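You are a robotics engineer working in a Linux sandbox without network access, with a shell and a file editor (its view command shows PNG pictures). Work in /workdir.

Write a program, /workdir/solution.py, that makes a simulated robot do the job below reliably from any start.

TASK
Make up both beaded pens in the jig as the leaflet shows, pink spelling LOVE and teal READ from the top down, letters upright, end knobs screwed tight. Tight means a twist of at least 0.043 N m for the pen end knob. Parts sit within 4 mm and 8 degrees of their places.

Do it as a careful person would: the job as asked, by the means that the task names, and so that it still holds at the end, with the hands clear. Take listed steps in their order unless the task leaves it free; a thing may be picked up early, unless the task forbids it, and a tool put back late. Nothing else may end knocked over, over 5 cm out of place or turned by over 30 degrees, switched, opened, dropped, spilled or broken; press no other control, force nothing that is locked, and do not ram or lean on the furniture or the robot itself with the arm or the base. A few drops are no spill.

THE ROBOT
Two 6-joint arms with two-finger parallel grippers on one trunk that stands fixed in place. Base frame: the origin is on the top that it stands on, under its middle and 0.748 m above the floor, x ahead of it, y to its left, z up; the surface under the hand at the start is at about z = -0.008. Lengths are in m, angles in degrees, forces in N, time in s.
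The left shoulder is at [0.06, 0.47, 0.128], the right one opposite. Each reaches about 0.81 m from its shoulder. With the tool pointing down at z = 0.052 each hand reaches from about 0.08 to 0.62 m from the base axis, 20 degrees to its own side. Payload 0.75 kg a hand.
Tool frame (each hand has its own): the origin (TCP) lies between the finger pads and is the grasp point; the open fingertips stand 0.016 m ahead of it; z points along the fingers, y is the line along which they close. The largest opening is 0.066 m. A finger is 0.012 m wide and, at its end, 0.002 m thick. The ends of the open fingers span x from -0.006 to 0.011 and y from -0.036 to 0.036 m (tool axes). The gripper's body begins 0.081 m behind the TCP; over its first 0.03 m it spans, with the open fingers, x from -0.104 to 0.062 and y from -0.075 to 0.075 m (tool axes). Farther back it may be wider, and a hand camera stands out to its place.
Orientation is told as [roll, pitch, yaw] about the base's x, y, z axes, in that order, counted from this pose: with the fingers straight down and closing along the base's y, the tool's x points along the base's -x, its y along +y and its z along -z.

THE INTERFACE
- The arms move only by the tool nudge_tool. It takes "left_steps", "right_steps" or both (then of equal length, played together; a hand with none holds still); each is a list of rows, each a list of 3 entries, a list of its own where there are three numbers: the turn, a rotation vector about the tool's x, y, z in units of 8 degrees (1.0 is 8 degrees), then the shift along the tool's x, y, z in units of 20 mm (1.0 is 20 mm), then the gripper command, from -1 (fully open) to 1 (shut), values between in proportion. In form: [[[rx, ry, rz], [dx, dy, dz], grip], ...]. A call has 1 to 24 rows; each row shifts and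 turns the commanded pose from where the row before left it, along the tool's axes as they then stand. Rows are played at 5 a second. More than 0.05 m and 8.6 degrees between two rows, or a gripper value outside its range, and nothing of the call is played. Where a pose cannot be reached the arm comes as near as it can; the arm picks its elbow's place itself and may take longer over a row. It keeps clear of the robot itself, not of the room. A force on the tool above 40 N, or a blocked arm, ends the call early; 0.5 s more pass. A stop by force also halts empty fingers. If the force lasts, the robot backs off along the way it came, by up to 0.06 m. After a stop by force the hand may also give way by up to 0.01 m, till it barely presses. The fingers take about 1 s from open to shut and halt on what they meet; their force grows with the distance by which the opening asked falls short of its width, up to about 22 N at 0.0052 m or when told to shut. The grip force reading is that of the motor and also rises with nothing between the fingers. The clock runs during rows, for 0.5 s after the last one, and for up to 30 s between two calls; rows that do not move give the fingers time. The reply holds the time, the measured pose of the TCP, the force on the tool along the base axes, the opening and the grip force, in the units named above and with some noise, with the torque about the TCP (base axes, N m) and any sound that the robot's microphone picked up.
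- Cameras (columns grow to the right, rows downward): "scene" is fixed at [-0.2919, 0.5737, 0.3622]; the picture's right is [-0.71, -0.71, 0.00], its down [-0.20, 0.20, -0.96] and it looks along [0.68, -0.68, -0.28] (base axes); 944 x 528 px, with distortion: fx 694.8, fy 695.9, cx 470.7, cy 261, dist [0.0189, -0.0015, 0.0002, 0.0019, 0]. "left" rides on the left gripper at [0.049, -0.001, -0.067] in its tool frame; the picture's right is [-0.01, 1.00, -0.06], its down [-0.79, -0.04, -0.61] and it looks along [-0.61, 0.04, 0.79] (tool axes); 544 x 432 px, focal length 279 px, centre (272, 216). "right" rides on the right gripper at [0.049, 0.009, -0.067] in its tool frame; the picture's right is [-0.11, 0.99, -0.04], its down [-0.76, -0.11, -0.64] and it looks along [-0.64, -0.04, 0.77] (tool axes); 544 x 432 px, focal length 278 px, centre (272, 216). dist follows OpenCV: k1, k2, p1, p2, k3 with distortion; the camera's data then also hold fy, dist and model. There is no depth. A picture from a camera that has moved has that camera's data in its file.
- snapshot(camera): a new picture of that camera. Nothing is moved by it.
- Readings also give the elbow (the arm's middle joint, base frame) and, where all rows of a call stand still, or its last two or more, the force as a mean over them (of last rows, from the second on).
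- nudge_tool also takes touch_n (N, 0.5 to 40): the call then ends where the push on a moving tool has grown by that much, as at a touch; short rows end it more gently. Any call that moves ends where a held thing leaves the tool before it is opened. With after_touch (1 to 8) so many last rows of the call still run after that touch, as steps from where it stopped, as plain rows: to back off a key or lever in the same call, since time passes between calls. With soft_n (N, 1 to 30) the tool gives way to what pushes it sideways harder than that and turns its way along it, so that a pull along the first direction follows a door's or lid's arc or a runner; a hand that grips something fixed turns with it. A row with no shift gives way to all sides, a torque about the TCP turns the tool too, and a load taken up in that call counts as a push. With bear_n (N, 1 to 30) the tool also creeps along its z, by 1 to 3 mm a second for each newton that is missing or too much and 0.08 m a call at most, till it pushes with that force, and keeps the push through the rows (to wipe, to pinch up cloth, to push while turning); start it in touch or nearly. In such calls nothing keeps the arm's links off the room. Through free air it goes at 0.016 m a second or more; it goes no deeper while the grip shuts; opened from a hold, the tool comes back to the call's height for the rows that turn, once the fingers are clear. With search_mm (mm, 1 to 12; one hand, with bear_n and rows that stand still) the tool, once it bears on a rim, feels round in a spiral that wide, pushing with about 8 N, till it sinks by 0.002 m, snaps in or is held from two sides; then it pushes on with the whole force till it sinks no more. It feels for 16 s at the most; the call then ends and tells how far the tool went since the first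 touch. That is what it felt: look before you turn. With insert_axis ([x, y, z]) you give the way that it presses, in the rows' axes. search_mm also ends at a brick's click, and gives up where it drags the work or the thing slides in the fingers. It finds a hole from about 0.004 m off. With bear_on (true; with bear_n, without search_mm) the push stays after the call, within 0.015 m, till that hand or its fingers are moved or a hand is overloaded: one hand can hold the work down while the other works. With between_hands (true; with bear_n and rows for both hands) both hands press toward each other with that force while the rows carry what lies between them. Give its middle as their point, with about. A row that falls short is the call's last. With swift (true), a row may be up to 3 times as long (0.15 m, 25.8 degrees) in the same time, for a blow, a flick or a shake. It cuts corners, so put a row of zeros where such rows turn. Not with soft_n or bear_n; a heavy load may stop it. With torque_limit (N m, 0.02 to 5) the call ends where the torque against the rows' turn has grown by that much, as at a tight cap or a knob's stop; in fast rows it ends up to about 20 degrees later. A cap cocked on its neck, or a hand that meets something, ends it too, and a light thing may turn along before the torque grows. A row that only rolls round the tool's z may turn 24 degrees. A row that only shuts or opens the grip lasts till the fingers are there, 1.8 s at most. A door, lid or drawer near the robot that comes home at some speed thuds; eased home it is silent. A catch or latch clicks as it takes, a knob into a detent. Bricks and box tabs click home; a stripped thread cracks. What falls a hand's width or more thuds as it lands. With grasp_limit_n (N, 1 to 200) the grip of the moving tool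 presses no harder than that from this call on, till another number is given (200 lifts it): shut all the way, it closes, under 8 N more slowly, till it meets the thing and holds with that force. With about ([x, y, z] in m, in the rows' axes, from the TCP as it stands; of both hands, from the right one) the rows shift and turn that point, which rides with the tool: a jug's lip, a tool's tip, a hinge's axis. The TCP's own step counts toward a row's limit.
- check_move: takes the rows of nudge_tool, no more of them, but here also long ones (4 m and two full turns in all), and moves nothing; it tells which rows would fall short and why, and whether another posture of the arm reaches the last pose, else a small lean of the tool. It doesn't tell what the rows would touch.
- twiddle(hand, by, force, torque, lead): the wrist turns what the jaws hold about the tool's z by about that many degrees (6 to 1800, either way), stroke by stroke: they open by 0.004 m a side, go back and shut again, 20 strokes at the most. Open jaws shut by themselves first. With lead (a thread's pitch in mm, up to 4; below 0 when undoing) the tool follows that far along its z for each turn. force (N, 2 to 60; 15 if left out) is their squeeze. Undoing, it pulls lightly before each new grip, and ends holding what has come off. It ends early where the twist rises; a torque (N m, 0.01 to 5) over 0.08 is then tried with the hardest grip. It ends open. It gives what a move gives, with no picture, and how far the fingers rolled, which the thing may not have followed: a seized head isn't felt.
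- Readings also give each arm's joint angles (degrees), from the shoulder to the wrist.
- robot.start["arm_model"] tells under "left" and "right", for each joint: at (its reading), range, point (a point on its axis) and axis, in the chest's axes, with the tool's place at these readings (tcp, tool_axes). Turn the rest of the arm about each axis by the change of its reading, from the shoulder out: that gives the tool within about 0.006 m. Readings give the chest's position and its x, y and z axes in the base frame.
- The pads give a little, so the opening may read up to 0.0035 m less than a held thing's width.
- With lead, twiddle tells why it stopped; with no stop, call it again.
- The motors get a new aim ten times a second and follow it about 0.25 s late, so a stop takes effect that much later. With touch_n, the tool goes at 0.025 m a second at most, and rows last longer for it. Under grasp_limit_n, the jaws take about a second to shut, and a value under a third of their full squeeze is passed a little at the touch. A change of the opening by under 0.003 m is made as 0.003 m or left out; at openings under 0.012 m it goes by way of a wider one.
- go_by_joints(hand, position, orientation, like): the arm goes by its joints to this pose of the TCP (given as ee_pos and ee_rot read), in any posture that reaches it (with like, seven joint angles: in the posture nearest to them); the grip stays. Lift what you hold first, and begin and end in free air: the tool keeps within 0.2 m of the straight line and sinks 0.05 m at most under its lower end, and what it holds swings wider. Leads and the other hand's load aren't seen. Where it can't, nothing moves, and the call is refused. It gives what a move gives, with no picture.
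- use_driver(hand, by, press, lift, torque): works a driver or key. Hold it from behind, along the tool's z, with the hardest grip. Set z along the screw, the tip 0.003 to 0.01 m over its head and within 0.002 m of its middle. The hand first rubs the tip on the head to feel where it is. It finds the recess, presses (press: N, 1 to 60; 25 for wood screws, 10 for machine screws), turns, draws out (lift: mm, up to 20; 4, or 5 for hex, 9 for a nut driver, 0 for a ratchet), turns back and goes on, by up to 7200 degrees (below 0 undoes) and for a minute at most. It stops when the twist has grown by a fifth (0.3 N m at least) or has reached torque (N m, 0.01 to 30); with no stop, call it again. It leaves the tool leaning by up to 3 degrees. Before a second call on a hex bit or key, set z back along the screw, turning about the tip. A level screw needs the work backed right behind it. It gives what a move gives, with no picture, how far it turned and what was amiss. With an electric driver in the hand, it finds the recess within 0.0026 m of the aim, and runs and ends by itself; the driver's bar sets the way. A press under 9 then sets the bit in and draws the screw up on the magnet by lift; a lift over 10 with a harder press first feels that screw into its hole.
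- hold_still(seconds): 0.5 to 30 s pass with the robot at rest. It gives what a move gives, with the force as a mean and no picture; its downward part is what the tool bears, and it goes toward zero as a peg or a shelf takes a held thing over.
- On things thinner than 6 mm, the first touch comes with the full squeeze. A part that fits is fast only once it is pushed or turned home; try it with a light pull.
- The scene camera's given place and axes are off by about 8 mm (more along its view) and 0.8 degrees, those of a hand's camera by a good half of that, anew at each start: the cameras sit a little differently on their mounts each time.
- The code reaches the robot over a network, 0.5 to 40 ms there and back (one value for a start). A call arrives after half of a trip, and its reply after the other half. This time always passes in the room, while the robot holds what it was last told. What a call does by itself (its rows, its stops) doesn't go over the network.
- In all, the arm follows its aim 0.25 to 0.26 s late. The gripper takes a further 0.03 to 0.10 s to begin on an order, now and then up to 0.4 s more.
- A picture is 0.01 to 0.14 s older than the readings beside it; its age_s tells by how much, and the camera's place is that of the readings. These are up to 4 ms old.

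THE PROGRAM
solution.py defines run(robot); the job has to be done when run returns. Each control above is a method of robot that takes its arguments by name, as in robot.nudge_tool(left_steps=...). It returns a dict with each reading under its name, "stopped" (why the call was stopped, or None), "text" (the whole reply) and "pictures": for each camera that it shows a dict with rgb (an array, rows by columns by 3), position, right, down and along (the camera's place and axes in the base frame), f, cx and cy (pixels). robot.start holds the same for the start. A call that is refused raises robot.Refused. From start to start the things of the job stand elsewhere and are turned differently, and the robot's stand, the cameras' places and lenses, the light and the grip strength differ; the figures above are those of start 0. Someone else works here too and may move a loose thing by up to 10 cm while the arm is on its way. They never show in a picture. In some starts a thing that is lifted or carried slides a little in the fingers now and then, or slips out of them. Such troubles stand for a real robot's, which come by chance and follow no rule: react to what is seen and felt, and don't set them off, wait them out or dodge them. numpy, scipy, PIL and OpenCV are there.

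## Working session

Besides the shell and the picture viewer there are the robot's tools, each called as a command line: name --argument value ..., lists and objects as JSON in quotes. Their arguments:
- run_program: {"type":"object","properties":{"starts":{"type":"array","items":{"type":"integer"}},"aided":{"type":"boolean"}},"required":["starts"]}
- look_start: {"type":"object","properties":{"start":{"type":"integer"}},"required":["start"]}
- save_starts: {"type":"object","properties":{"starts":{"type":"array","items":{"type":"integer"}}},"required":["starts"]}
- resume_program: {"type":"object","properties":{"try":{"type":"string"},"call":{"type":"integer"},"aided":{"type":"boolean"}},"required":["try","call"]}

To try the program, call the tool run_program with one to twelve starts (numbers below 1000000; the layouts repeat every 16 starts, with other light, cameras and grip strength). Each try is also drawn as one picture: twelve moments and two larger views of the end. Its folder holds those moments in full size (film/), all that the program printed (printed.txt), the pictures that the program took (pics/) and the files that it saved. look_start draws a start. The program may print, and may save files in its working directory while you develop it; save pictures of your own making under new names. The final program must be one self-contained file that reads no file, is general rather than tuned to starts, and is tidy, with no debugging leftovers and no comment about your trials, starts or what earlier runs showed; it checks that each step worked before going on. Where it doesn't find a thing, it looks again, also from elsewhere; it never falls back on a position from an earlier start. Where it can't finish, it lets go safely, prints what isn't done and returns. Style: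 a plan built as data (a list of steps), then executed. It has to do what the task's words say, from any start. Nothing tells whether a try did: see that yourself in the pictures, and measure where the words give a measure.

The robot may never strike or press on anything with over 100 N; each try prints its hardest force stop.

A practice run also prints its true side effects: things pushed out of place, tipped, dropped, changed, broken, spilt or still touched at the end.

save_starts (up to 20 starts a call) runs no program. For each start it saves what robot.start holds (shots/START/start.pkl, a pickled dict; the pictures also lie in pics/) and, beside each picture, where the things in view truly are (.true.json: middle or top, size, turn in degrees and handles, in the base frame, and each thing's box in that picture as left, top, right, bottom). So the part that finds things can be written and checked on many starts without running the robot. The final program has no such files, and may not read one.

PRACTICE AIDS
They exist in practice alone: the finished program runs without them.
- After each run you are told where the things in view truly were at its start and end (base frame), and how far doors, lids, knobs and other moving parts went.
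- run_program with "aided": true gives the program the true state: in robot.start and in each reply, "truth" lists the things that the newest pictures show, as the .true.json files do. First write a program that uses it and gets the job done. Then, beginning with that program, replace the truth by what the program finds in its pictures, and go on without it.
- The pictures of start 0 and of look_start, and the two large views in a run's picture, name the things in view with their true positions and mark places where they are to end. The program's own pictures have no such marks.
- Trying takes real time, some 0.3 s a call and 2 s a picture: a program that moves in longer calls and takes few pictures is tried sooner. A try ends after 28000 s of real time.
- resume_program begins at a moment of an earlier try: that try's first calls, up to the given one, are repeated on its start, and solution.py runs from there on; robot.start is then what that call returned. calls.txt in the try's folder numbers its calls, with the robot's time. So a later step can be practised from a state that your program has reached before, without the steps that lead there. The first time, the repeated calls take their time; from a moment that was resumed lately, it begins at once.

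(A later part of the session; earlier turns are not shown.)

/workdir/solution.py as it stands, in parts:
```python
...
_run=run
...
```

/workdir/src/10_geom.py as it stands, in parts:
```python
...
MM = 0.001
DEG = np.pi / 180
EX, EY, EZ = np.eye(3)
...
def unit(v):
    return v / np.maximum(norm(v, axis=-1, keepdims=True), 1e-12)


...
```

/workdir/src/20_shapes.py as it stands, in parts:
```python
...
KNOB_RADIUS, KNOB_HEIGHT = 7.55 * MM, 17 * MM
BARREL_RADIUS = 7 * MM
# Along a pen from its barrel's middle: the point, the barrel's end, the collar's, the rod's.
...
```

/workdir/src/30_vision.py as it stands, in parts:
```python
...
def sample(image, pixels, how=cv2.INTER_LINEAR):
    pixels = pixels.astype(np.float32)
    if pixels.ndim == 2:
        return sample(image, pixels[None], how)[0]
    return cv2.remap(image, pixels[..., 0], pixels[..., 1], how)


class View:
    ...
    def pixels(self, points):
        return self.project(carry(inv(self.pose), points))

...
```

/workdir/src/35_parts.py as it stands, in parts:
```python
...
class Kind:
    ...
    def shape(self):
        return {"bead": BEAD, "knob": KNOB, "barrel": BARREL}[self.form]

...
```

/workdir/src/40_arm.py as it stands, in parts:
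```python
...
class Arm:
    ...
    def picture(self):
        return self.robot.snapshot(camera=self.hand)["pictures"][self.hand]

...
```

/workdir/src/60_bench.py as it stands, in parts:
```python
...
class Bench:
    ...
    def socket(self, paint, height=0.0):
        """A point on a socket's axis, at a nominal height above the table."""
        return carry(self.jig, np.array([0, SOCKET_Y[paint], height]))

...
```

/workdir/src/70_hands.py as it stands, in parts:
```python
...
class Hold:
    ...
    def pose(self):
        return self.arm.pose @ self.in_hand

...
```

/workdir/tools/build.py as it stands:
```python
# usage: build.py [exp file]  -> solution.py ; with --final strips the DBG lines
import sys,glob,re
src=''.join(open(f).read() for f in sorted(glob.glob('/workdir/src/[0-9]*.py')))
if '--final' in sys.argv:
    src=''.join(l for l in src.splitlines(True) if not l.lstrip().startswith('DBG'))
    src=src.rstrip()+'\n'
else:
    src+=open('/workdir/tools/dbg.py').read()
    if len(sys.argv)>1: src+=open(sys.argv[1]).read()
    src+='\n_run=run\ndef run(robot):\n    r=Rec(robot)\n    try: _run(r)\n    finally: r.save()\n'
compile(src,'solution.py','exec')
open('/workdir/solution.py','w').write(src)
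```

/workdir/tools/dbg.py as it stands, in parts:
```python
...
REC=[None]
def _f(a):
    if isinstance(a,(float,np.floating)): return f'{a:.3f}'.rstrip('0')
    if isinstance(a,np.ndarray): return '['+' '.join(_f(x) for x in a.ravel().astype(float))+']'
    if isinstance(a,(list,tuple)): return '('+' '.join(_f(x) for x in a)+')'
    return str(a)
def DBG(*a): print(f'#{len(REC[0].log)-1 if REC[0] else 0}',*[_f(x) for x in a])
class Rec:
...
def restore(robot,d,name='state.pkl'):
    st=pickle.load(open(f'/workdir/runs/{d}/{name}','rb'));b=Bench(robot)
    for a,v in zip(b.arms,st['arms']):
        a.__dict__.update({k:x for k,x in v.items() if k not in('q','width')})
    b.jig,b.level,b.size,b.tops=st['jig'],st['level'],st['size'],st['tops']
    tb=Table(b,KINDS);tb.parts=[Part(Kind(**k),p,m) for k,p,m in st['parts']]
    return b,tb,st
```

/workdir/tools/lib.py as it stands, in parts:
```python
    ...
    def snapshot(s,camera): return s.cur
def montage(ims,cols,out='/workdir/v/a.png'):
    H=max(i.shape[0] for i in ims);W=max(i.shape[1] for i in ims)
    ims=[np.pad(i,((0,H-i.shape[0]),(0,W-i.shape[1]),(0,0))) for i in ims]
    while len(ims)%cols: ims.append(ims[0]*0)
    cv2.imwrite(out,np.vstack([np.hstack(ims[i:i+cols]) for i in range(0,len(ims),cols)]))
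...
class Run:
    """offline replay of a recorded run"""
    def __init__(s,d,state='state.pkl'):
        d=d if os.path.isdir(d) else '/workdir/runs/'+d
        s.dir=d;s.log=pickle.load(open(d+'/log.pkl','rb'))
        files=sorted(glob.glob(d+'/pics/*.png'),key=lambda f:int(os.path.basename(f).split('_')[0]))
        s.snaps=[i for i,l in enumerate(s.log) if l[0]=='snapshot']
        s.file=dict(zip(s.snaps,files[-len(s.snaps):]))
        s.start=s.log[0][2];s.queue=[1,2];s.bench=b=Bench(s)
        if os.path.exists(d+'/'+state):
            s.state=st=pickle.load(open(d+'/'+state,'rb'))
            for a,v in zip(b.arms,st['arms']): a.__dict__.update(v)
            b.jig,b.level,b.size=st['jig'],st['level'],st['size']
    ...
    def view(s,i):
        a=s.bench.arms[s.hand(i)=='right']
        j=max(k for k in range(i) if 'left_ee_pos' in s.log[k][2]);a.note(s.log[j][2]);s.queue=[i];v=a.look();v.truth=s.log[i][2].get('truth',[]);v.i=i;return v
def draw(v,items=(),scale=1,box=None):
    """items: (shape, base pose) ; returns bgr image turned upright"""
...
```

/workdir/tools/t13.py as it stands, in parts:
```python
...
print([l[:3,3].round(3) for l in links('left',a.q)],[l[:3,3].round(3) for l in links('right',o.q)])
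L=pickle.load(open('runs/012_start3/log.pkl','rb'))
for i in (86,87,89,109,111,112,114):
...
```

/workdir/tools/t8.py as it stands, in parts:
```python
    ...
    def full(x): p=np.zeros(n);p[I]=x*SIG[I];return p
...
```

run_program --starts '[0,1,3,4,10]' --aided true

```text
start 0: the program ran to its end; ended at 344 s after 241 calls; force stops 0; side effects: pen teal bead0 is still touched; picture: runs/015_start0/film.png
truly, at the start (base frame, m): pink pen barrel middle [0.219, 0.216, 0.009], turned 60.0 degrees; white letter bead middle [0.416, -0.089, -0.001], turned 51.0 degrees; purple letter bead middle [0.395, 0.001, -0.001], turned -97.0 degrees; orange letter bead middle [0.423, -0.21, -0.001], turned -150.0 degrees; red letter bead middle [0.253, 0.038, -0.001], turned 59.0 degrees; teal pen barrel middle [0.264, 0.192, 0.009], turned 60.0 degrees; green letter bead middle [0.319, -0.296, -0.001], turned -31.0 degrees; yellow letter bead middle [0.438, -0.115, -0.001], turned -24.0 degrees; white letter bead middle [0.353, -0.2, -0.001], turned 82.0 degrees; blue letter bead middle [0.264, -0.013, -0.001], turned 2.0 degrees; pen end knob middle [0.407, 0.035, 0.0], turned -68.0 degrees; pen end knob middle [0.398, 0.183, 0.0], turned -37.0 degrees; pen rest middle [0.251, 0.221, -0.001], turned -119.0 degrees; leaflet middle [0.589, 0.005, 0.122], turned -93.0 degrees; flower type block middle [0.286, 0.389, 0.003], turned -103.0 degrees; letter b type block middle [0.359, 0.414, 0.004], turned -97.0 degrees
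truly, at the end (base frame, m): pink pen barrel middle [0.316, 0.006, 0.011], turned 178.0 degrees; white letter bead middle [0.416, -0.089, -0.001], turned 51.0 degrees; purple letter bead middle [0.395, 0.001, -0.001], turned -97.0 degrees; orange letter bead middle [0.423, -0.21, -0.001], turned -150.0 degrees; red letter bead middle [0.253, 0.038, -0.001], turned 59.0 degrees; teal pen barrel middle [0.352, -0.079, 0.08], turned -29.0 degrees; green letter bead middle [0.352, -0.082, 0.179], turned 91.0 degrees; yellow letter bead middle [0.438, -0.115, -0.001], turned -24.0 degrees; white letter bead middle [0.353, -0.2, -0.001], turned 82.0 degrees; blue letter bead middle [0.264, -0.013, -0.001], turned 2.0 degrees; pen end knob middle [0.407, 0.035, 0.0], turned -68.0 degrees; pen end knob middle [0.398, 0.183, 0.0], turned -37.0 degrees; leaflet middle [0.589, 0.005, 0.122], turned -93.0 degrees; letter s type block middle [0.281, 0.471, 0.004], turned -63.0 degrees; heart type block middle [0.346, 0.564, 0.003], turned -98.0 degrees; letter b type block middle [0.359, 0.414, 0.004], turned -97.0 degrees
2.875 69.99 -34.36] [44.327 25.621 106.636 96.189 38.369 -121.461]
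#95 close in 0.843 0.894 [0.233 0.237 0.011]
#98 close in 0.845 0.9 [0.233 0.237 0.01]
#112 watch 0.012 0.772 0.695 [8.273 0.083 18.909] [-0.955 0.083 -0.221] [0.015 1.871 -0.031]
#115 watch 0.012 0.723 0.388 [8.763 -0.778 19.383] [0.491 -0.86 0.474] [0.017 6.278 -0.036]
#131 0.045 [0.05 0.797 0.788] [1.4 -4.2 14.9] 0.011
#133 0.028 [0.411 -0.18 0.429] [0.9 -4.1 14.5] 0.011
#134 0.021 [0.593 -0.081 -3.424] [1.8 -1.7 16.4] 0.011
#135 0.014 [0.847 1.339 -3.613] [1.3 -2.3 17.1] 0.011
#136 0.008 [0.518 1.141 -5.116] [0.2 -4.9 20.1] 0.011
#137 0.002 [3.818 -3.247 12.228] [-5. 5.2 19.1] 0.011
#138 TRUE pink pen barrel [0.346 0.003 0.062] -53. 143 (-0.003 0.127)
#141 TRUE pink pen barrel [0.316 0.006 0.011] 178. 90 (0.002 0.02)
#145 confirm teal barrel [0.278 0.213 0.01] 0.904 0.905 ()
#145 choose teal barrel 7.171
#145 left [66.385 23.481 106.973 -26.942 76.514 142.453] [73.036 36.591 83.892 -70.367 38.772 -83.194]
#148 close in 0.603 0.755 [0.278 0.214 0.009]
#153 close in 0.561 0.697 [0.278 0.214 0.009]
#164 watch 0.012 0.555 0.401 [-8.158 1.474 15.034] [-4.909 1.474 -3.3] [0.018 0.738 0.025]
#167 watch 0.012 0.557 0.422 [-5.378 2.591 16.856] [2.78 1.117 1.822] [0.028 0.498 0.042]
#177 0.045 [0.627 0.203 1.187] [-2.4 3.7 0.2] 0.012
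#179 0.028 [0.165 -0.419 0.167] [0.1 -2.9 1.5] 0.012
#180 0.021 [0.892 0.073 -2.624] [-0.9 -1. 1.6] 0.012
#181 0.014 [1.786 1.444 0.778] [-1.5 -0.8 2.1] 0.012
#182 0.008 [2.261 1.287 -0.187] [-1.1 -1.6 1.4] 0.012
#183 0.002 [2.089 1.634 -0.67] [-2.5 2.7 1.7] 0.012
#184 TRUE teal pen barrel [0.353 -0.081 0.086] -29. 2 (0.01 0.161)
#187 TRUE teal pen barrel [0.352 -0.079 0.08] -29. 2 (0.005 0.156)
#187 SAVED pens.pkl
#215 confirm green D bead [0.318 -0.297 -0.] 0.824 0.822 ()
#215 choose green D bead 3.929
#215 right [49.454 4.6 133.769 -34.072 42.772 107.312] [44.879 15.273 94.932 24.71 53.408 -57.302]
#217 close in 0.883 0.914 [0.318 -0.297 -0.]
#222 close in 0.87 0.859 [0.318 -0.297 -0.001]
#233 watch 0.014 0.825 0.868 [3.708 -0.009 16.743] [-0.257 -0.009 0.277] [-0.003 1.304 0.003]
#235 watch 0.014 0.835 0.925 [3.696 0.026 16.767] [-0.013 0.035 0.023] [0.001 0.03 -0.002]
#237 watch 0.014 0.835 0.926 [3.688 0.021 16.777] [-0.007 -0.005 0.011] [0.001 -0.073 -0.002]
#239 watch 0.014 0.828 0.93 [3.678 0.018 16.79] [-0.011 -0.003 0.012] [0.001 0.079 -0.002]
#241 watch 0.014 0.831 0.927 [3.682 0.027 16.786] [0.004 0.009 -0.004] [0.002 -0.073 -0.002]
#241 SAVED state.pkl

start 1: the program crashed; ended at 213 s after 156 calls; force stops 0; side effects: none; picture: runs/015_start1/film.png
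truly, at the start (base frame, m): pink pen barrel middle [0.288, -0.1, 0.015], turned -68.0 degrees; white letter bead middle [0.243, -0.509, 0.005], turned 44.0 degrees; purple letter bead middle [0.298, -0.205, 0.005], turned 1.0 degrees; orange letter bead middle [0.276, -0.361, 0.005], turned -5.0 degrees; red letter bead middle [0.281, -0.405, 0.005], turned -97.0 degrees; teal pen barrel middle [0.336, -0.082, 0.015], turned -68.0 degrees; green letter bead middle [0.372, -0.232, 0.005], turned 122.0 degrees; yellow letter bead middle [0.234, -0.446, 0.005], turned 175.0 degrees; white letter bead middle [0.459, -0.326, 0.005], turned -61.0 degrees; blue letter bead middle [0.208, -0.325, 0.005], turned -102.0 degrees; pen end knob middle [0.44, -0.464, 0.006], turned -42.0 degrees; pen end knob middle [0.428, -0.193, 0.006], turned 107.0 degrees; leaflet middle [0.563, 0.397, 0.126], turned -86.0 degrees; side stick middle [0.31, 0.586, 0.007], turned 4.0 degrees; type chase middle [0.251, 0.41, 0.006], turned -142.0 degrees; spacing bar middle [0.264, 0.584, 0.005], turned -85.0 degrees
truly, at the end (base frame, m): pink pen barrel middle [0.341, -0.305, 0.092], turned 93.0 degrees; white letter bead middle [0.243, -0.509, 0.005], turned 44.0 degrees; purple letter bead middle [0.298, -0.205, 0.005], turned 1.0 degrees; orange letter bead middle [0.276, -0.361, 0.005], turned -5.0 degrees; red letter bead middle [0.281, -0.405, 0.005], turned -97.0 degrees; teal pen barrel middle [0.346, -0.391, 0.092], turned 94.0 degrees; green letter bead middle [0.372, -0.232, 0.005], turned 122.0 degrees; yellow letter bead middle [0.234, -0.446, 0.005], turned 175.0 degrees; white letter bead middle [0.459, -0.326, 0.005], turned -61.0 degrees; blue letter bead middle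 [0.208, -0.325, 0.005], turned -102.0 degrees; pen end knob middle [0.44, -0.464, 0.006], turned -42.0 degrees; pen end knob middle [0.428, -0.193, 0.006], turned 107.0 degrees; leaflet middle [0.601, -0.313, 0.126], turned -84.0 degrees; spacing bar middle [0.218, 0.581, 0.005], turned -88.0 degrees; spacing bar middle [0.264, 0.584, 0.005], turned -85.0 degrees; spacing bar middle [0.172, 0.578, 0.005], turned -84.0 degrees
[0.277 -0.075 0.015]
#84 close in 0.609 0.727 [0.277 -0.076 0.015]
#103 watch 0.013 0.569 0.321 [-7.919 1.345 15.771] [-4.587 1.345 -2.559] [0.016 0.982 0.028]
#106 watch 0.013 0.206 0.373 [-5.597 2.342 17.999] [2.321 0.997 2.228] [-0.031 -0.782 -0.04]
#108 0.045 [-0.235 -0.705 1.374] [0.3 0.9 1.6] 0.013
#110 0.028 [-0.257 -0.261 -1.39] [0. 0.2 1.5] 0.013
#111 0.021 [-0.307 0.165 -0.371] [2.4 -0.6 1.5] 0.013
#112 0.014 [-1.015 1.003 -2.01] [4. 0.2 2.2] 0.013
#113 0.008 [-0.946 1.079 -0.102] [2.1 -0.8 1.8] 0.013
#114 0.002 [-1.199 0.946 -0.046] [4.9 -1. 2.3] 0.013
#115 TRUE pink pen barrel [0.34 -0.305 0.098] 93. 1 (0.018 0.178)
#118 TRUE pink pen barrel [0.341 -0.305 0.092] 93. 0 (0.012 0.172)
#123 confirm teal barrel [0.327 -0.058 0.013] 0.929 0.94 ()
#123 choose teal barrel 4.807
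#123 right [42.911 26.588 99.82 47.278 47.944 -97.116] [-19.601 10.196 127.535 53.116 77.84 39.676]
#125 close in 0.672 0.724 [0.324 -0.054 0.013]
#128 close in 0.708 0.678 [0.323 -0.054 0.014]
#137 watch 0.013 0.586 0.183 [-6.84 1.568 16.813] [-3.67 1.568 -1.8] [0.008 1.25 0.009]
#140 watch 0.013 0.241 0.337 [-5.192 -0.557 16.806] [1.647 -2.125 -0.008] [-0.045 1.56 -0.057]
#146 0.045 [0.599 0.067 1.153] [-0.3 0.1 0.4] 0.013
#148 0.028 [-0.821 0.101 -0.665] [0.5 -0.1 0.9] 0.013
#149 0.021 [1.731 -0.258 1.277] [0.1 -0.8 1.7] 0.013
#150 0.014 [0.579 -0.721 -1.024] [-0.2 -0.1 0.] 0.013
#151 0.008 [0.531 -0.591 0.037] [-0.4 0.3 1.3] 0.013
#152 0.002 [0.557 -0.616 -0.76] [-2.3 2.1 2.1] 0.013
#153 TRUE teal pen barrel [0.347 -0.388 0.102] 94. 4 (0.022 0.183)
#156 TRUE teal pen barrel [0.346 -0.391 0.092] 94. 0 (0.012 0.172)
#156 SAVED pens.pkl
Traceback (most recent call last):
  File "solution.py", line 1466, in run
    try: _run(r)
         ~~~~^^^
  File "solution.py", line 1452, in run
    if b.can_be(a,g,.005): b.go(a,g);a.look();marks.append(('empty',paint,len(REC[0].log)-1))
                           ~~~~^^^^^
  File "solution.py", line 1070, in go
    self.go_joints(arm, arm.joints_for(pose))
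    ~~~~~~~~~~~~~~^^^^^^^^^^^^^^^^^^^^^^^^^^^
  File "solution.py", line 1062, in go_joints
    way = self.route(arm, goal)
  File "solution.py", line 1059, in route
    raise Trouble(f"no clear way for the {arm.hand} arm")
<run_path>.Trouble: no clear way for the right arm

start 3: the program crashed; ended at 208 s after 130 calls; force stops 0; side effects: the hand isn't clear of pen teal barrel; picture: runs/015_start3/film.png
truly, at the start (base frame, m): pink pen barrel middle [0.251, 0.244, 0.012], turned 82.0 degrees; white letter bead middle [0.322, -0.133, 0.001], turned -158.0 degrees; purple letter bead middle [0.361, 0.133, 0.001], turned -132.0 degrees; orange letter bead middle [0.422, -0.179, 0.001], turned 169.0 degrees; red letter bead middle [0.446, -0.059, 0.001], turned 126.0 degrees; teal pen barrel middle [0.296, 0.222, 0.012], turned 67.0 degrees; green letter bead middle [0.37, -0.159, 0.001], turned 126.0 degrees; yellow letter bead middle [0.522, -0.216, 0.001], turned 26.0 degrees; white letter bead middle [0.4, -0.079, 0.001], turned 18.0 degrees; blue letter bead middle [0.305, 0.123, 0.001], turned -104.0 degrees; pen end knob middle [0.407, 0.107, 0.002], turned -91.0 degrees; pen end knob middle [0.068, 0.193, 0.002], turned -32.0 degrees; pen rest middle [0.284, 0.253, 0.001], turned -110.0 degrees; leaflet middle [0.594, 0.099, 0.126], turned -84.0 degrees; flower type block middle [0.256, 0.438, 0.005], turned -100.0 degrees; letter b type block middle [0.312, 0.47, 0.005], turned -101.0 degrees
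truly, at the end (base frame, m): white letter bead middle [0.322, -0.133, 0.001], turned -158.0 degrees; orange letter bead middle [0.422, -0.179, 0.001], turned 169.0 degrees; red letter bead middle [0.446, -0.059, 0.001], turned 126.0 degrees; teal pen barrel middle [0.296, 0.222, 0.012], turned 90.0 degrees; green letter bead middle [0.37, -0.159, 0.001], turned 126.0 degrees; yellow letter bead middle [0.522, -0.216, 0.001], turned 26.0 degrees; white letter bead middle [0.4, -0.079, 0.001], turned 18.0 degrees; blue letter bead middle [0.305, 0.123, 0.001], turned -104.0 degrees; pen end knob middle [0.407, 0.107, 0.002], turned -91.0 degrees; pen end knob middle [0.068, 0.193, 0.002], turned -32.0 degrees; pen rest middle [0.284, 0.253, 0.001], turned -110.0 degrees; flower type block middle [0.256, 0.438, 0.005], turned -100.0 degrees; letter b type block middle [0.312, 0.47, 0.005], turned -101.0 degrees; letter i type block middle [0.187, 0.446, 0.006], turned -94.0 degrees; letter s type block middle [0.245, 0.52, 0.006], turned -41.0 degrees; letter l type block middle [0.177, 0.511, 0.006], turned -95.0 degrees
#86 calib (12 12) 0.811 [0.349 0.006 -0.005 0.099 0.998] [2.836 3.212 1.095 5.331 0.898]
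#92 confirm pink barrel [0.269 0.267 0.013] 0.734 0.728 ()
#92 choose pink barrel 5.336
#92 left [62.657 14.235 119.998 -25.618 69.677 -37.341] [71.111 19.617 116.562 -97.353 41.979 128.114]
#94 close in 0.865 0.931 [0.269 0.267 0.013]
#99 close in 0.849 0.879 [0.269 0.267 0.013]
#106 watch 0.012 0.852 0.868 [10.482 -0.106 18.27] [0.464 -0.106 0.076] [0.021 -2.276 -0.03]
#108 watch 0.012 0.865 0.826 [10.4 -0.114 18.271] [-0.083 -0.008 0.001] [0.003 0.95 0.001]
#110 0.045 [-0.217 0.44 0.342] [0.2 0.3 0.9] 0.012
#112 0.028 [0.487 0.177 0.716] [0.4 0.7 0.4] 0.012
#113 0.021 [0.847 0.277 -2.157] [-0.5 0.5 1.2] 0.012
#114 0.014 [0.734 -0.057 1.963] [-0.5 -0.8 1.2] 0.012
#115 0.008 [0.176 0.856 -0.485] [-2.9 2.3 2.1] 0.012
#116 0.002 [0.207 0.874 -3.452] [-6.8 6. 6.8] 0.012
#117 TRUE pink pen barrel [0.341 0.048 0.092] -24. 3 (0.014 0.169)
#120 TRUE pink pen barrel [0.339 0.05 0.085] -24. 0 (0.008 0.163)
#124 confirm teal barrel [0.314 0.245 0.012] 0.882 0.869 ()
#124 choose teal barrel 8.924
#124 left [59.66 21.64 109.45 -30.186 74.961 139.907] [72.966 30.888 93.67 -74.83 42.144 -75.611]
#127 close in 0.584 0.779 [0.315 0.245 0.012]
Traceback (most recent call last):
  File "solution.py", line 1466, in run
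    try: _run(r)
         ~~~~^^^
  File "solution.py", line 1439, in run
    H.take(h)
    ~~~~~~^^^
  File "solution.py", line 1351, in take
    raise Trouble(f"the {part.kind} is no longer where it was")
<run_path>.Trouble: the teal barrel is no longer where it was

start 4: the program ran to its end; ended at 367 s after 247 calls; force stops 0; side effects: pen teal bead0 is still touched; picture: runs/015_start4/film.png
truly, at the start (base frame, m): pink pen barrel middle [0.281, 0.126, 0.01], turned 83.0 degrees; white letter bead middle [0.433, -0.151, 0.001], turned -36.0 degrees; purple letter bead middle [0.462, -0.226, 0.001], turned -148.0 degrees; orange letter bead middle [0.424, -0.198, 0.001], turned -47.0 degrees; red letter bead middle [0.457, -0.09, 0.001], turned -52.0 degrees; teal pen barrel middle [0.325, 0.117, 0.011], turned -98.0 degrees; green letter bead middle [0.408, -0.288, 0.001], turned 65.0 degrees; yellow letter bead middle [0.278, -0.012, 0.001], turned 68.0 degrees; white letter bead middle [0.471, -0.128, 0.001], turned -130.0 degrees; blue letter bead middle [0.302, -0.092, 0.001], turned -114.0 degrees; pen end knob middle [0.42, -0.116, 0.002], turned -136.0 degrees; pen end knob middle [0.527, 0.114, 0.002], turned 34.0 degrees; pen rest middle [0.305, 0.126, 0.001], turned -97.0 degrees; leaflet middle [0.61, -0.166, 0.121], turned -97.0 degrees; flower type block middle [0.362, 0.283, 0.005], turned -48.0 degrees; letter b type block middle [0.428, 0.325, 0.005], turned -50.0 degrees
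truly, at the end (base frame, m): pink pen barrel middle [0.358, -0.089, 0.082], turned -36.0 degrees; white letter bead middle [0.433, -0.151, 0.001], turned -36.0 degrees; purple letter bead middle [0.462, -0.226, 0.001], turned -148.0 degrees; orange letter bead middle [0.424, -0.198, 0.001], turned -47.0 degrees; red letter bead middle [0.457, -0.09, 0.001], turned -52.0 degrees; teal pen barrel middle [0.35, -0.17, 0.081], turned 84.0 degrees; green letter bead middle [0.353, -0.168, 0.179], turned -6.0 degrees; yellow letter bead middle [0.278, -0.012, 0.001], turned 68.0 degrees; white letter bead middle [0.471, -0.128, 0.001], turned -130.0 degrees; blue letter bead middle [0.302, -0.092, 0.001], turned -114.0 degrees; pen end knob middle [0.42, -0.116, 0.002], turned -136.0 degrees; pen end knob middle [0.527, 0.114, 0.002], turned 34.0 degrees; leaflet middle [0.61, -0.166, 0.121], turned -97.0 degrees; letter x type block middle [0.312, 0.474, 0.005], turned -128.0 degrees; letter l type block middle [0.285, 0.416, 0.006], turned -133.0 degrees; letter i type block middle [0.371, 0.457, 0.006], turned -62.0 degrees
.592 35.601 -17.289] [71.874 40.89 75.455 -50.835 89.248 -55.713]
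#95 close in 0.631 0.787 [0.289 0.155 0.011]
#100 close in 0.678 0.713 [0.29 0.156 0.011]
#107 watch 0.012 0.717 0.219 [-4.108 1.433 19.809] [-1.094 1.433 -0.026] [0.004 1.999 0.01]
#109 watch 0.012 0.666 0.365 [-3.606 1.81 20.326] [0.502 0.377 0.517] [-0.039 -0.995 -0.05]
#113 0.045 [-0.44 0.425 1.24] [0.7 -0.5 1.3] 0.012
#119 0.028 [0.228 0.401 0.684] [0. -1.3 0.7] 0.012
#120 0.021 [0.072 0.5 -0.957] [-0.2 -0.6 1.5] 0.012
#121 0.014 [-0.137 0.168 -0.535] [-3.3 -7. 1.6] 0.012
#122 0.008 [-0.026 0.722 1.998] [-0.5 -1. 0.7] 0.012
#123 0.002 [-0.014 0.698 0.212] [-3.2 -2.7 3.5] 0.012
#124 TRUE pink pen barrel [0.362 -0.088 0.09] -36. 3 (0.015 0.165)
#127 TRUE pink pen barrel [0.358 -0.089 0.082] -36. 2 (0.007 0.156)
#133 confirm teal barrel [0.333 0.142 0.011] 0.775 0.776 ()
#133 choose teal barrel 5.174
#133 right [62.699 48.115 60.844 16.231 39.05 -23.968] [23.991 9.807 130.321 86.783 46.173 53.744]
#137 close in 0.56 0.77 [0.333 0.144 0.011]
#142 close in 0.557 0.726 [0.333 0.144 0.011]
#153 watch 0.012 0.619 0.445 [-8.987 2.837 17.694] [-5.206 2.837 -1.241] [0.014 0.736 0.029]
#156 watch 0.012 0.129 0.617 [-7.132 2.426 19.658] [1.855 -0.411 1.964] [-0.007 -0.227 -0.004]
#160 0.045 [-0.864 0.024 0.093] [0.6 -0.3 0.2] 0.012
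#162 0.028 [-0.014 0.215 0.237] [0.7 1.3 1.1] 0.012
#163 0.021 [-0.625 -0.089 -0.186] [1.2 -0.9 2.6] 0.012
#164 0.014 [-1.445 0.711 -0.888] [1.1 -1.5 2.1] 0.012
#165 0.008 [-1.963 0.8 -0.187] [2.8 -1.7 1.8] 0.012
#166 0.002 [-1.803 1.003 -1.592] [4.3 0.2 2.1] 0.012
#167 TRUE teal pen barrel [0.351 -0.169 0.09] 84. 1 (0.016 0.165)
#170 TRUE teal pen barrel [0.35 -0.17 0.081] 84. 2 (0.007 0.156)
#170 SAVED pens.pkl
#226 confirm green D bead [0.314 -0.291 0.002] 0.796 0.808 ()
#226 choose green D bead 3.887
#226 right [23.029 16.147 115.891 20.181 67.471 -141.096] [36.842 4.41 110.185 24.051 50.832 -56.934]
#229 close in 0.782 0.846 [0.314 -0.29 0.002]
#232 close in 0.793 0.826 [0.314 -0.29 0.002]
#239 watch 0.013 0.8 0.843 [3.665 -0.093 15.904] [-0.148 -0.093 0.75] [0.001 1.455 -0.001]
#241 watch 0.013 0.81 0.872 [3.556 -0.031 16.178] [-0.109 0.062 0.274] [0.003 -0.426 -0.003]
#243 watch 0.013 0.821 0.868 [3.528 -0.044 16.247] [-0.028 -0.013 0.069] [0.003 0.253 -0.003]
#245 watch 0.013 0.807 0.864 [3.477 -0.06 16.324] [-0.05 -0.016 0.077] [0.001 -0.096 -0.001]
#247 watch 0.013 0.804 0.881 [3.518 -0.075 16.267] [0.04 -0.014 -0.057] [0.001 -0.035 -0.002]
#247 SAVED state.pkl

start 10: the program crashed; ended at 178 s after 123 calls; force stops 0; side effects: none; picture: runs/015_start10/film.png
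truly, at the start (base frame, m): pink pen barrel middle [0.15, -0.043, 0.01], turned 103.0 degrees; white letter bead middle [0.193, -0.187, 0.0], turned -179.0 degrees; purple letter bead middle [0.273, -0.125, 0.0], turned 30.0 degrees; orange letter bead middle [0.201, -0.257, 0.0], turned -88.0 degrees; red letter bead middle [0.329, -0.299, 0.0], turned 61.0 degrees; teal pen barrel middle [0.195, -0.028, 0.01], turned 103.0 degrees; green letter bead middle [0.493, -0.329, 0.0], turned -106.0 degrees; yellow letter bead middle [0.36, -0.41, 0.0], turned -11.0 degrees; white letter bead middle [0.286, -0.214, 0.0], turned -168.0 degrees; blue letter bead middle [0.432, -0.079, 0.0], turned 75.0 degrees; pen end knob middle [0.496, -0.146, 0.001], turned -110.0 degrees; pen end knob middle [0.365, 0.142, 0.001], turned 26.0 degrees; leaflet middle [0.555, 0.557, 0.116], turned -83.0 degrees; heart type block middle [0.337, 0.44, 0.004], turned -80.0 degrees; letter r type block middle [0.392, 0.395, 0.005], turned -133.0 degrees; letter e type block middle [0.387, 0.338, 0.004], turned -98.0 degrees
truly, at the end (base frame, m): pink pen barrel middle [0.364, -0.159, 0.08], turned -24.0 degrees; white letter bead middle [0.193, -0.187, 0.0], turned -179.0 degrees; purple letter bead middle [0.273, -0.125, 0.0], turned 30.0 degrees; orange letter bead middle [0.201, -0.257, 0.0], turned -88.0 degrees; red letter bead middle [0.329, -0.299, 0.0], turned 61.0 degrees; teal pen barrel middle [0.195, -0.028, 0.01], turned -31.0 degrees; green letter bead middle [0.493, -0.329, 0.0], turned -106.0 degrees; yellow letter bead middle [0.36, -0.41, 0.0], turned -11.0 degrees; white letter bead middle [0.286, -0.214, 0.0], turned -168.0 degrees; blue letter bead middle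 [0.432, -0.079, 0.0], turned 75.0 degrees; pen end knob middle [0.496, -0.146, 0.001], turned -110.0 degrees; pen end knob middle [0.365, 0.142, 0.001], turned 26.0 degrees; pen rest middle [0.167, -0.018, 0.0], turned -72.0 degrees; type chase middle [0.235, 0.571, 0.002], turned -69.0 degrees; letter i type block middle [0.214, 0.244, 0.004], turned -35.0 degrees; letter x type block middle [0.186, 0.384, 0.004], turned -48.0 degrees
#87 calib (11 15) 0.797 [0.37 -0.198 -0.006 0.104 0.95] [3.028 3.265 1.114 5.382 0.559]
#91 confirm pink barrel [0.143 -0.018 0.01] 0.77 0.769 ()
#91 choose pink barrel 5.864
#91 right [69.184 16.532 118.274 53.791 28.125 -82.349] [69.02 25.02 104.784 -59.636 72.179 -53.022]
#93 close in 0.588 0.708 [0.142 -0.016 0.011]
#96 close in 0.574 0.71 [0.142 -0.016 0.011]
#103 watch 0.012 0.68 0.383 [-6.335 1.566 16.583] [-4.325 1.566 -2.534] [-0.002 -0.248 -0.001]
#105 watch 0.012 0.643 0.538 [-3.714 2.239 18.721] [2.621 0.673 2.138] [0.01 0.088 0.021]
#107 0.045 [-0.518 0.352 0.57] [0.7 -0.1 0.2] 0.012
#109 0.028 [-0.084 0.637 0.183] [0.9 -0.7 1.1] 0.012
#110 0.021 [0.087 0.546 0.889] [-0.8 0. 0.4] 0.012
#111 0.014 [-0.399 0.65 -1.895] [-2.1 -0.4 2.8] 0.012
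#112 0.008 [-0.177 1.573 0.283] [-1.3 -3.4 3.6] 0.012
#113 0.002 [-0.336 0.781 -3.768] [-6.6 -7.6 11.1] 0.012
#114 TRUE pink pen barrel [0.368 -0.158 0.091] -24. 6 (0.016 0.165)
#117 TRUE pink pen barrel [0.364 -0.159 0.08] -24. 0 (0.006 0.153)
#121 confirm teal barrel [0.188 -0.002 0.01] 0.863 0.861 ()
#121 choose teal barrel 6.325
#121 right [63.695 21.014 110.655 50.032 33.161 -82.344] [9.427 14.701 122.51 67.226 64.01 50.945]
Traceback (most recent call last):
  File "solution.py", line 1466, in run
    try: _run(r)
         ~~~~^^^
  File "solution.py", line 1439, in run
    H.take(h)
    ~~~~~~^^^
  File "solution.py", line 1351, in take
    raise Trouble(f"the {part.kind} is no longer where it was")
<run_path>.Trouble: the teal barrel is no longer where it was
```

```bash
cd /workdir && python - <<'EOF'
p='tools/dbg.py';s=open(p).read()
s=s.replace("def DBG(*a): print(f'#{len(REC[0].log)-1 if REC[0] else 0}',*[_f(x) for x in a])","def DBG(*a): print(f'#{len(REC[0].log)-1 if REC[0] else 0}',*[_f(x) for x in a],file=open('dbg.txt','a'))")
open(p,'w').write(s)
p='tools/build.py';s=open(p).read()
s=s.replace("    try: _run(r)\\n","    try: _run(r)\\n    except Exception:\\n        import traceback;DBG(traceback.format_exc()[-900:]);print(\"CRASH\")\\n")
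open(p,'w').write(s)
EOF
cat > tools/s.py <<'EOF'
# usage: s.py cols scale run:call[,call..] ...  -> montage of the snapshots at (or last before) these calls
import sys,glob,pickle,os,cv2,numpy as np
cols=int(sys.argv[1]);sc=float(sys.argv[2]);ims=[]
for spec in sys.argv[3:]:
    d,calls=spec.split(':');d='/workdir/runs/'+d.replace('_','_start');log=pickle.load(open(d+'/log.pkl','rb'))
    files=sorted(glob.glob(d+'/pics/*.png'),key=lambda f:int(os.path.basename(f).split('_')[0]))
    snaps=[i for i,l in enumerate(log) if l[0]=='snapshot'];F=dict(zip(snaps,files[-len(snaps):]))
    for c in calls.split(','):
        i=max(k for k in snaps if k<=int(c));im=cv2.imread(F[i])
        if log[i][1]['camera']!='scene': im=im[::-1,::-1].copy()
        im=cv2.resize(im,None,fx=sc,fy=sc,interpolation=cv2.INTER_CUBIC if sc>1 else cv2.INTER_AREA)
        cv2.putText(im,f'{spec.split(":")[0]} #{i}',(3,14),0,.45,(255,255,0),1);ims.append(im)
H=max(i.shape[0] for i in ims);W=max(i.shape[1] for i in ims)
ims=[np.pad(i,((0,H-i.shape[0]),(0,W-i.shape[1]),(0,0))) for i in ims]
while len(ims)%cols: ims.append(ims[0]*0)
cv2.imwrite('/workdir/v/a.png',np.vstack([np.hstack(ims[i:i+cols]) for i in range(0,len(ims),cols)]))
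EOF
python tools/s.py 4 0.7 015_0:108,112,115,131,138,153,164,167
```

```text
(no output)
```

View /workdir/v/a.png

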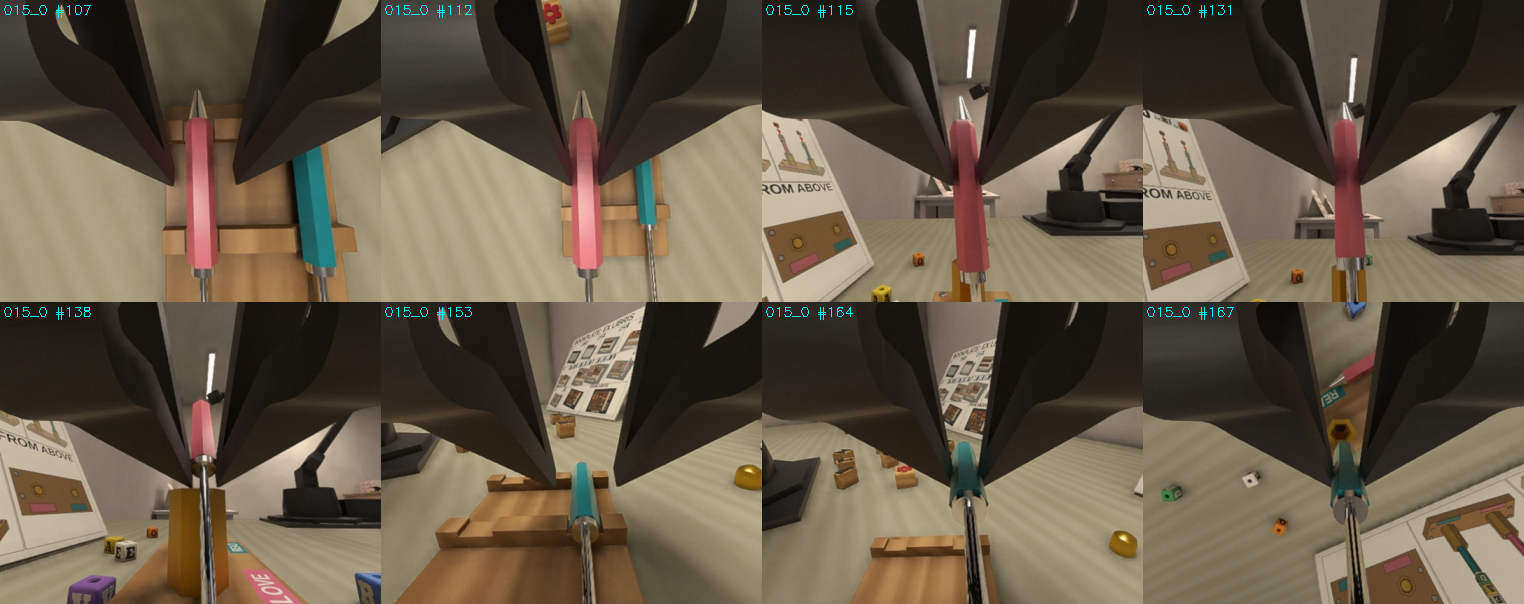

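```bash
cd /workdir && python -c "
import pickle
for s in (0,4): print(pickle.load(open(f'runs/015_start{s}/state.pkl','rb'))['marks'])"; python tools/s.py 3 0.9 015_0:203,237,241 015_4:205,243,247
```

```text
[('seated', 'pink', 141), ('seated', 'teal', 187), ('empty', 'pink', 192), ('empty', 'pink', 195), ('empty', 'pink', 197), ('empty', 'pink', 199), ('empty', 'pink', 201), ('empty', 'teal', 203), ('empty', 'teal', 205), ('empty', 'teal', 207), ('empty', 'teal', 209), ('empty', 'teal', 211), ('held', 'teal', 237), ('held', 'teal', 239), ('held', 'teal', 241)]
[('seated', 'pink', 127), ('seated', 'teal', 170), ('empty', 'pink', 173), ('empty', 'pink', 176), ('empty', 'pink', 178), ('empty', 'pink', 180), ('empty', 'pink', 182), ('empty', 'teal', 184), ('empty', 'teal', 186), ('empty', 'teal', 188), ('empty', 'teal', 190), ('empty', 'teal', 192), ('held', 'teal', 243), ('held', 'teal', 245), ('held', 'teal', 247)]
```

View /workdir/v/a.png

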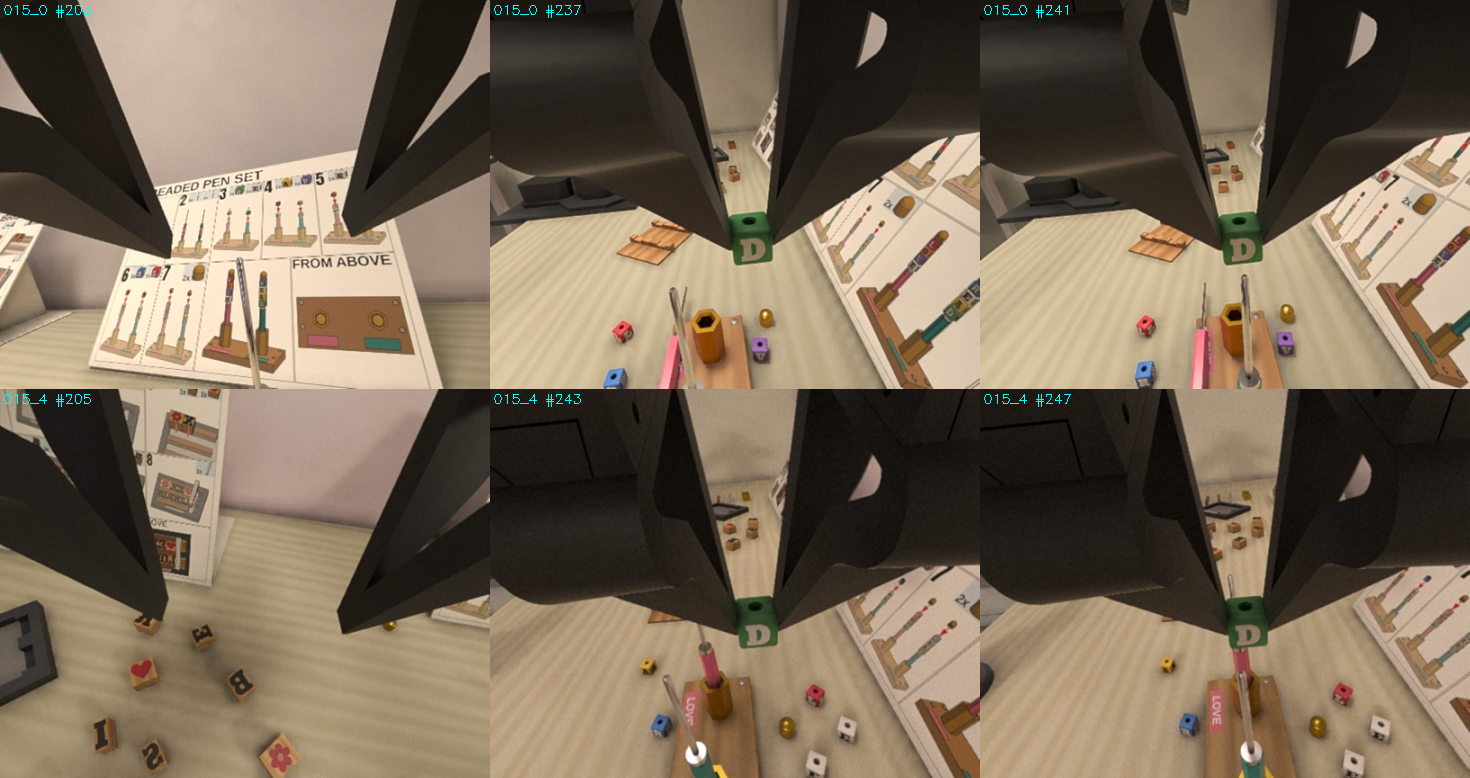

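```bash
cd /workdir && cat > tools/t14.py <<'EOF'
exec(open('/workdir/tools/lib.py').read())
ims=[]
for s in (0,4):
    R=Run(f'015_start{s}');b=R.bench
    for w,p,i in R.state['marks']:
        if w=='seated' or (s==0 and p=='pink'): continue
        v=R.view(i);c=v.pixels(b.socket(p,.155));ims.append(draw(v,[(b.socket(p,.169),np.eye(4))],3,(c,50))[:,45:-45])
montage(ims,7)
EOF
python tools/t14.py
```

```text
(no output)
```

View /workdir/v/a.png

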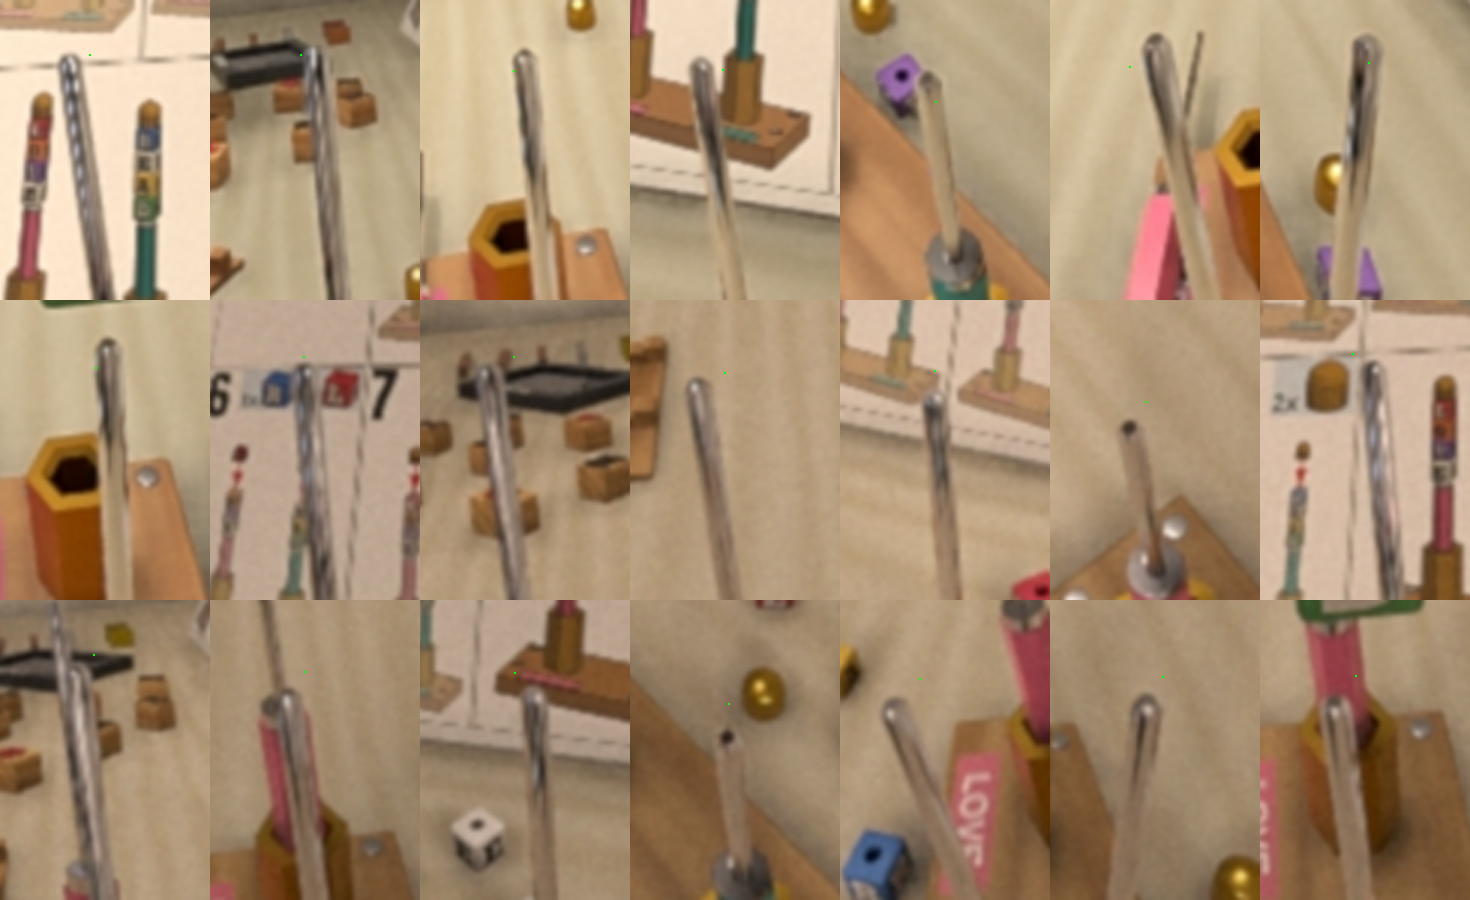

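```bash
cd /workdir && cat > src/37_rod.py <<'EOF'
# ---------------------------------------------------------------- a pen's bright rod

def rod_evidence(view, clear, ends, axes, length):
    """How clearly a view shows the outline of the last stretch of each of some rods.

    The rods are given by their ends and their directions.
    """
    eye = view.pose[:3, 3]
    domes = ends - ROD_RADIUS * axes
    side = unit(np.cross(axes, domes - eye))[:, None]
    up = unit(np.cross(domes - eye, side[:, 0]))[:, None]
    stem = domes[:, None] - np.linspace(0, length, 14)[:, None] * axes[:, None]
    arc = np.linspace(-70, 70, 6)[:, None] * DEG
    stretches = (stem, side), (stem, -side), (domes[:, None], np.cos(arc) * up + np.sin(arc) * side)

    def edge(pixels, outward):
        across, down = (sample(slope, pixels) for slope in view.slopes)
        normal = norm(across * outward[..., :1] + down * outward[..., 1:], axis=-1)
        strength = np.maximum(1.5 * normal - 0.5 * np.hypot(*norm([across, down], axis=-1)), 0)
        return strength / (strength + 7) * sample(clear, pixels)

    marks = []
    for middles, outward in stretches:
        rim = view.pixels(middles + ROD_RADIUS * outward)
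        outward = unit(rim - view.pixels(middles))
        marks.append(np.mean(edge(rim, outward) - 0.5 * edge(rim + 2.5 * outward, outward), 1))
    return (np.sum(marks, 0) + np.min(marks, 0)) / 4


def find_rod_end(scenes, pivot, guess, length, within):
    """Where the rod of a pen that leans about a pivot ends, and how clearly it is seen there."""
    for reach, step in ((within, 0.5 * MM), (np.full(3, 0.5 * MM), 0.1 * MM)):
        grid = np.meshgrid(*(np.arange(-far, far + step / 2, step) for far in reach))
        ends = guess + np.stack(grid, -1).reshape(-1, 3)
        marks = np.mean([rod_evidence(view, clear, ends, unit(ends - pivot), length)
                         for view, clear in scenes], 0)
        guess = ends[marks.argmax()]
    return guess, marks.max()


EOF
sed -i 's/^BARREL_RADIUS = 7 \* MM/BARREL_RADIUS, ROD_RADIUS = 7 * MM, 1.5 * MM/' src/20_shapes.py
cat > tools/t15.py <<'EOF'
exec(open('/workdir/tools/lib.py').read())
for s,p in ((0,'teal'),(4,'pink'),(4,'teal')):
    R=Run(f'015_start{s}');b=R.bench
    sc={w:[(v,v.clear()) for v in [R.view(i) for ww,pp,i in R.state['marks'] if ww==w and pp==p]] for w in ('empty','held')}
    piv,g=b.socket(p,.04),b.socket(p,.169);W=MM*np.array([8,8,2])
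    for ROD_RADIUS in (1.4e-3,1.55e-3,1.7e-3):
      for L in (.025,.005):
        out=[]
        for w in sc:
            if sc[w]:
                t=time.time();e,m=find_rod_end(sc[w],piv,g,L,W);out+=[w,(e-g)/MM,m]
        DBG(s,p,b.size,ROD_RADIUS*1e3,L,*out)
    ROD_RADIUS=1.5e-3
    e,m=find_rod_end(sc['empty'],piv,g,.025,W)
    for v,c in sc['empty']+sc['held']:
        side=unit(np.cross(EZ,e-v.pose[:3,3]));o=np.arange(-8,8,.1)*MM;E=e+o[:,None]*side;k=rod_evidence(v,c,E,unit(E-piv),.025)
        DBG('   ',v.i,v.arm.hand,o[k.argmax()]/MM,k.max(),k[abs(o-o[k.argmax()])>1.2e-3].max())
print(time.time()-t)
EOF
python tools/t15.py
```

```text
0 teal 0.965 1.4 0.025 empty [2. 3.7 0.7] 0.505 held [2.2 4.5 0.5] 0.532
0 teal 0.965 1.4 0.005 empty [2. 4.1 0.6] 0.56 held [2.1 4.7 0.3] 0.599
0 teal 0.965 1.55 0.025 empty [2. 4.3 0.3] 0.569 held [2.1 4.5 0.1] 0.606
0 teal 0.965 1.55 0.005 empty [1.9 4.2 0.5] 0.631 held [2.1 4.7 0.2] 0.687
0 teal 0.965 1.7 0.025 empty [1.9 4.3 0.3] 0.62 held [2.1 4.5 0.] 0.664
0 teal 0.965 1.7 0.005 empty [1.8 4.3 0.4] 0.658 held [2. 4.7 -0.2] 0.723
    203 right -0. 0.593 0.394
    205 right -0. 0.494 0.382
    207 right -0. 0.708 0.248
    209 right -0. 0.58 0.361
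    211 right -0.5 0.403 0.387
    237 right -0.3 0.574 0.232
    239 right -0.1 0.585 0.258
    241 right -0.1 0.576 0.245
4 pink 0.959 1.4 0.025 empty [-3.6 -0.2 -0.2] 0.454
4 pink 0.959 1.4 0.005 empty [-3.5 -0.2 -0.4] 0.453
4 pink 0.959 1.55 0.025 empty [-3.9 -0.7 -0.1] 0.486
4 pink 0.959 1.55 0.005 empty [-3.9 -0.4 -0.3] 0.473
4 pink 0.959 1.7 0.025 empty [-4. -0.8 -0.1] 0.529
4 pink 0.959 1.7 0.005 empty [-4. -0.7 -0.1] 0.53
    173 right -0.7 0.456 0.431
    176 right 1.2 0.422 0.42
    178 right 0.2 0.569 0.281
    180 right 0.2 0.527 0.242
    182 right -0.1 0.52 0.203
4 teal 0.959 1.4 0.025 empty [-2.5 -2.3 -0.9] 0.433 held [-3.3 -3.5 1.1] 0.413
4 teal 0.959 1.4 0.005 empty [-2.7 -2.8 -0.4] 0.46 held [-2.5 -2.9 -2.] 0.428
4 teal 0.959 1.55 0.025 empty [-2.6 -2.8 -0.6] 0.433 held [-3.3 -3.5 0.7] 0.448
4 teal 0.959 1.55 0.005 empty [-2.7 -2.8 -0.6] 0.472 held [-3.2 -2.8 0.] 0.457
4 teal 0.959 1.7 0.025 empty [-2.6 -2.9 -0.6] 0.44 held [-3.4 -2.9 0.] 0.487
4 teal 0.959 1.7 0.005 empty [-2.6 -2.8 -0.6] 0.465 held [-3.4 -2.9 0.] 0.543
    184 right 0.7 0.498 0.43
    186 right -0. 0.567 0.508
    188 right -0.2 0.423 0.344
    190 right 0.2 0.547 0.243
    192 right 1.7 0.354 0.269
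    243 right 1. 0.428 0.226
    245 right 0.2 0.455 0.277
    247 right -3. 0.458 0.332
0.7755937576293945
```

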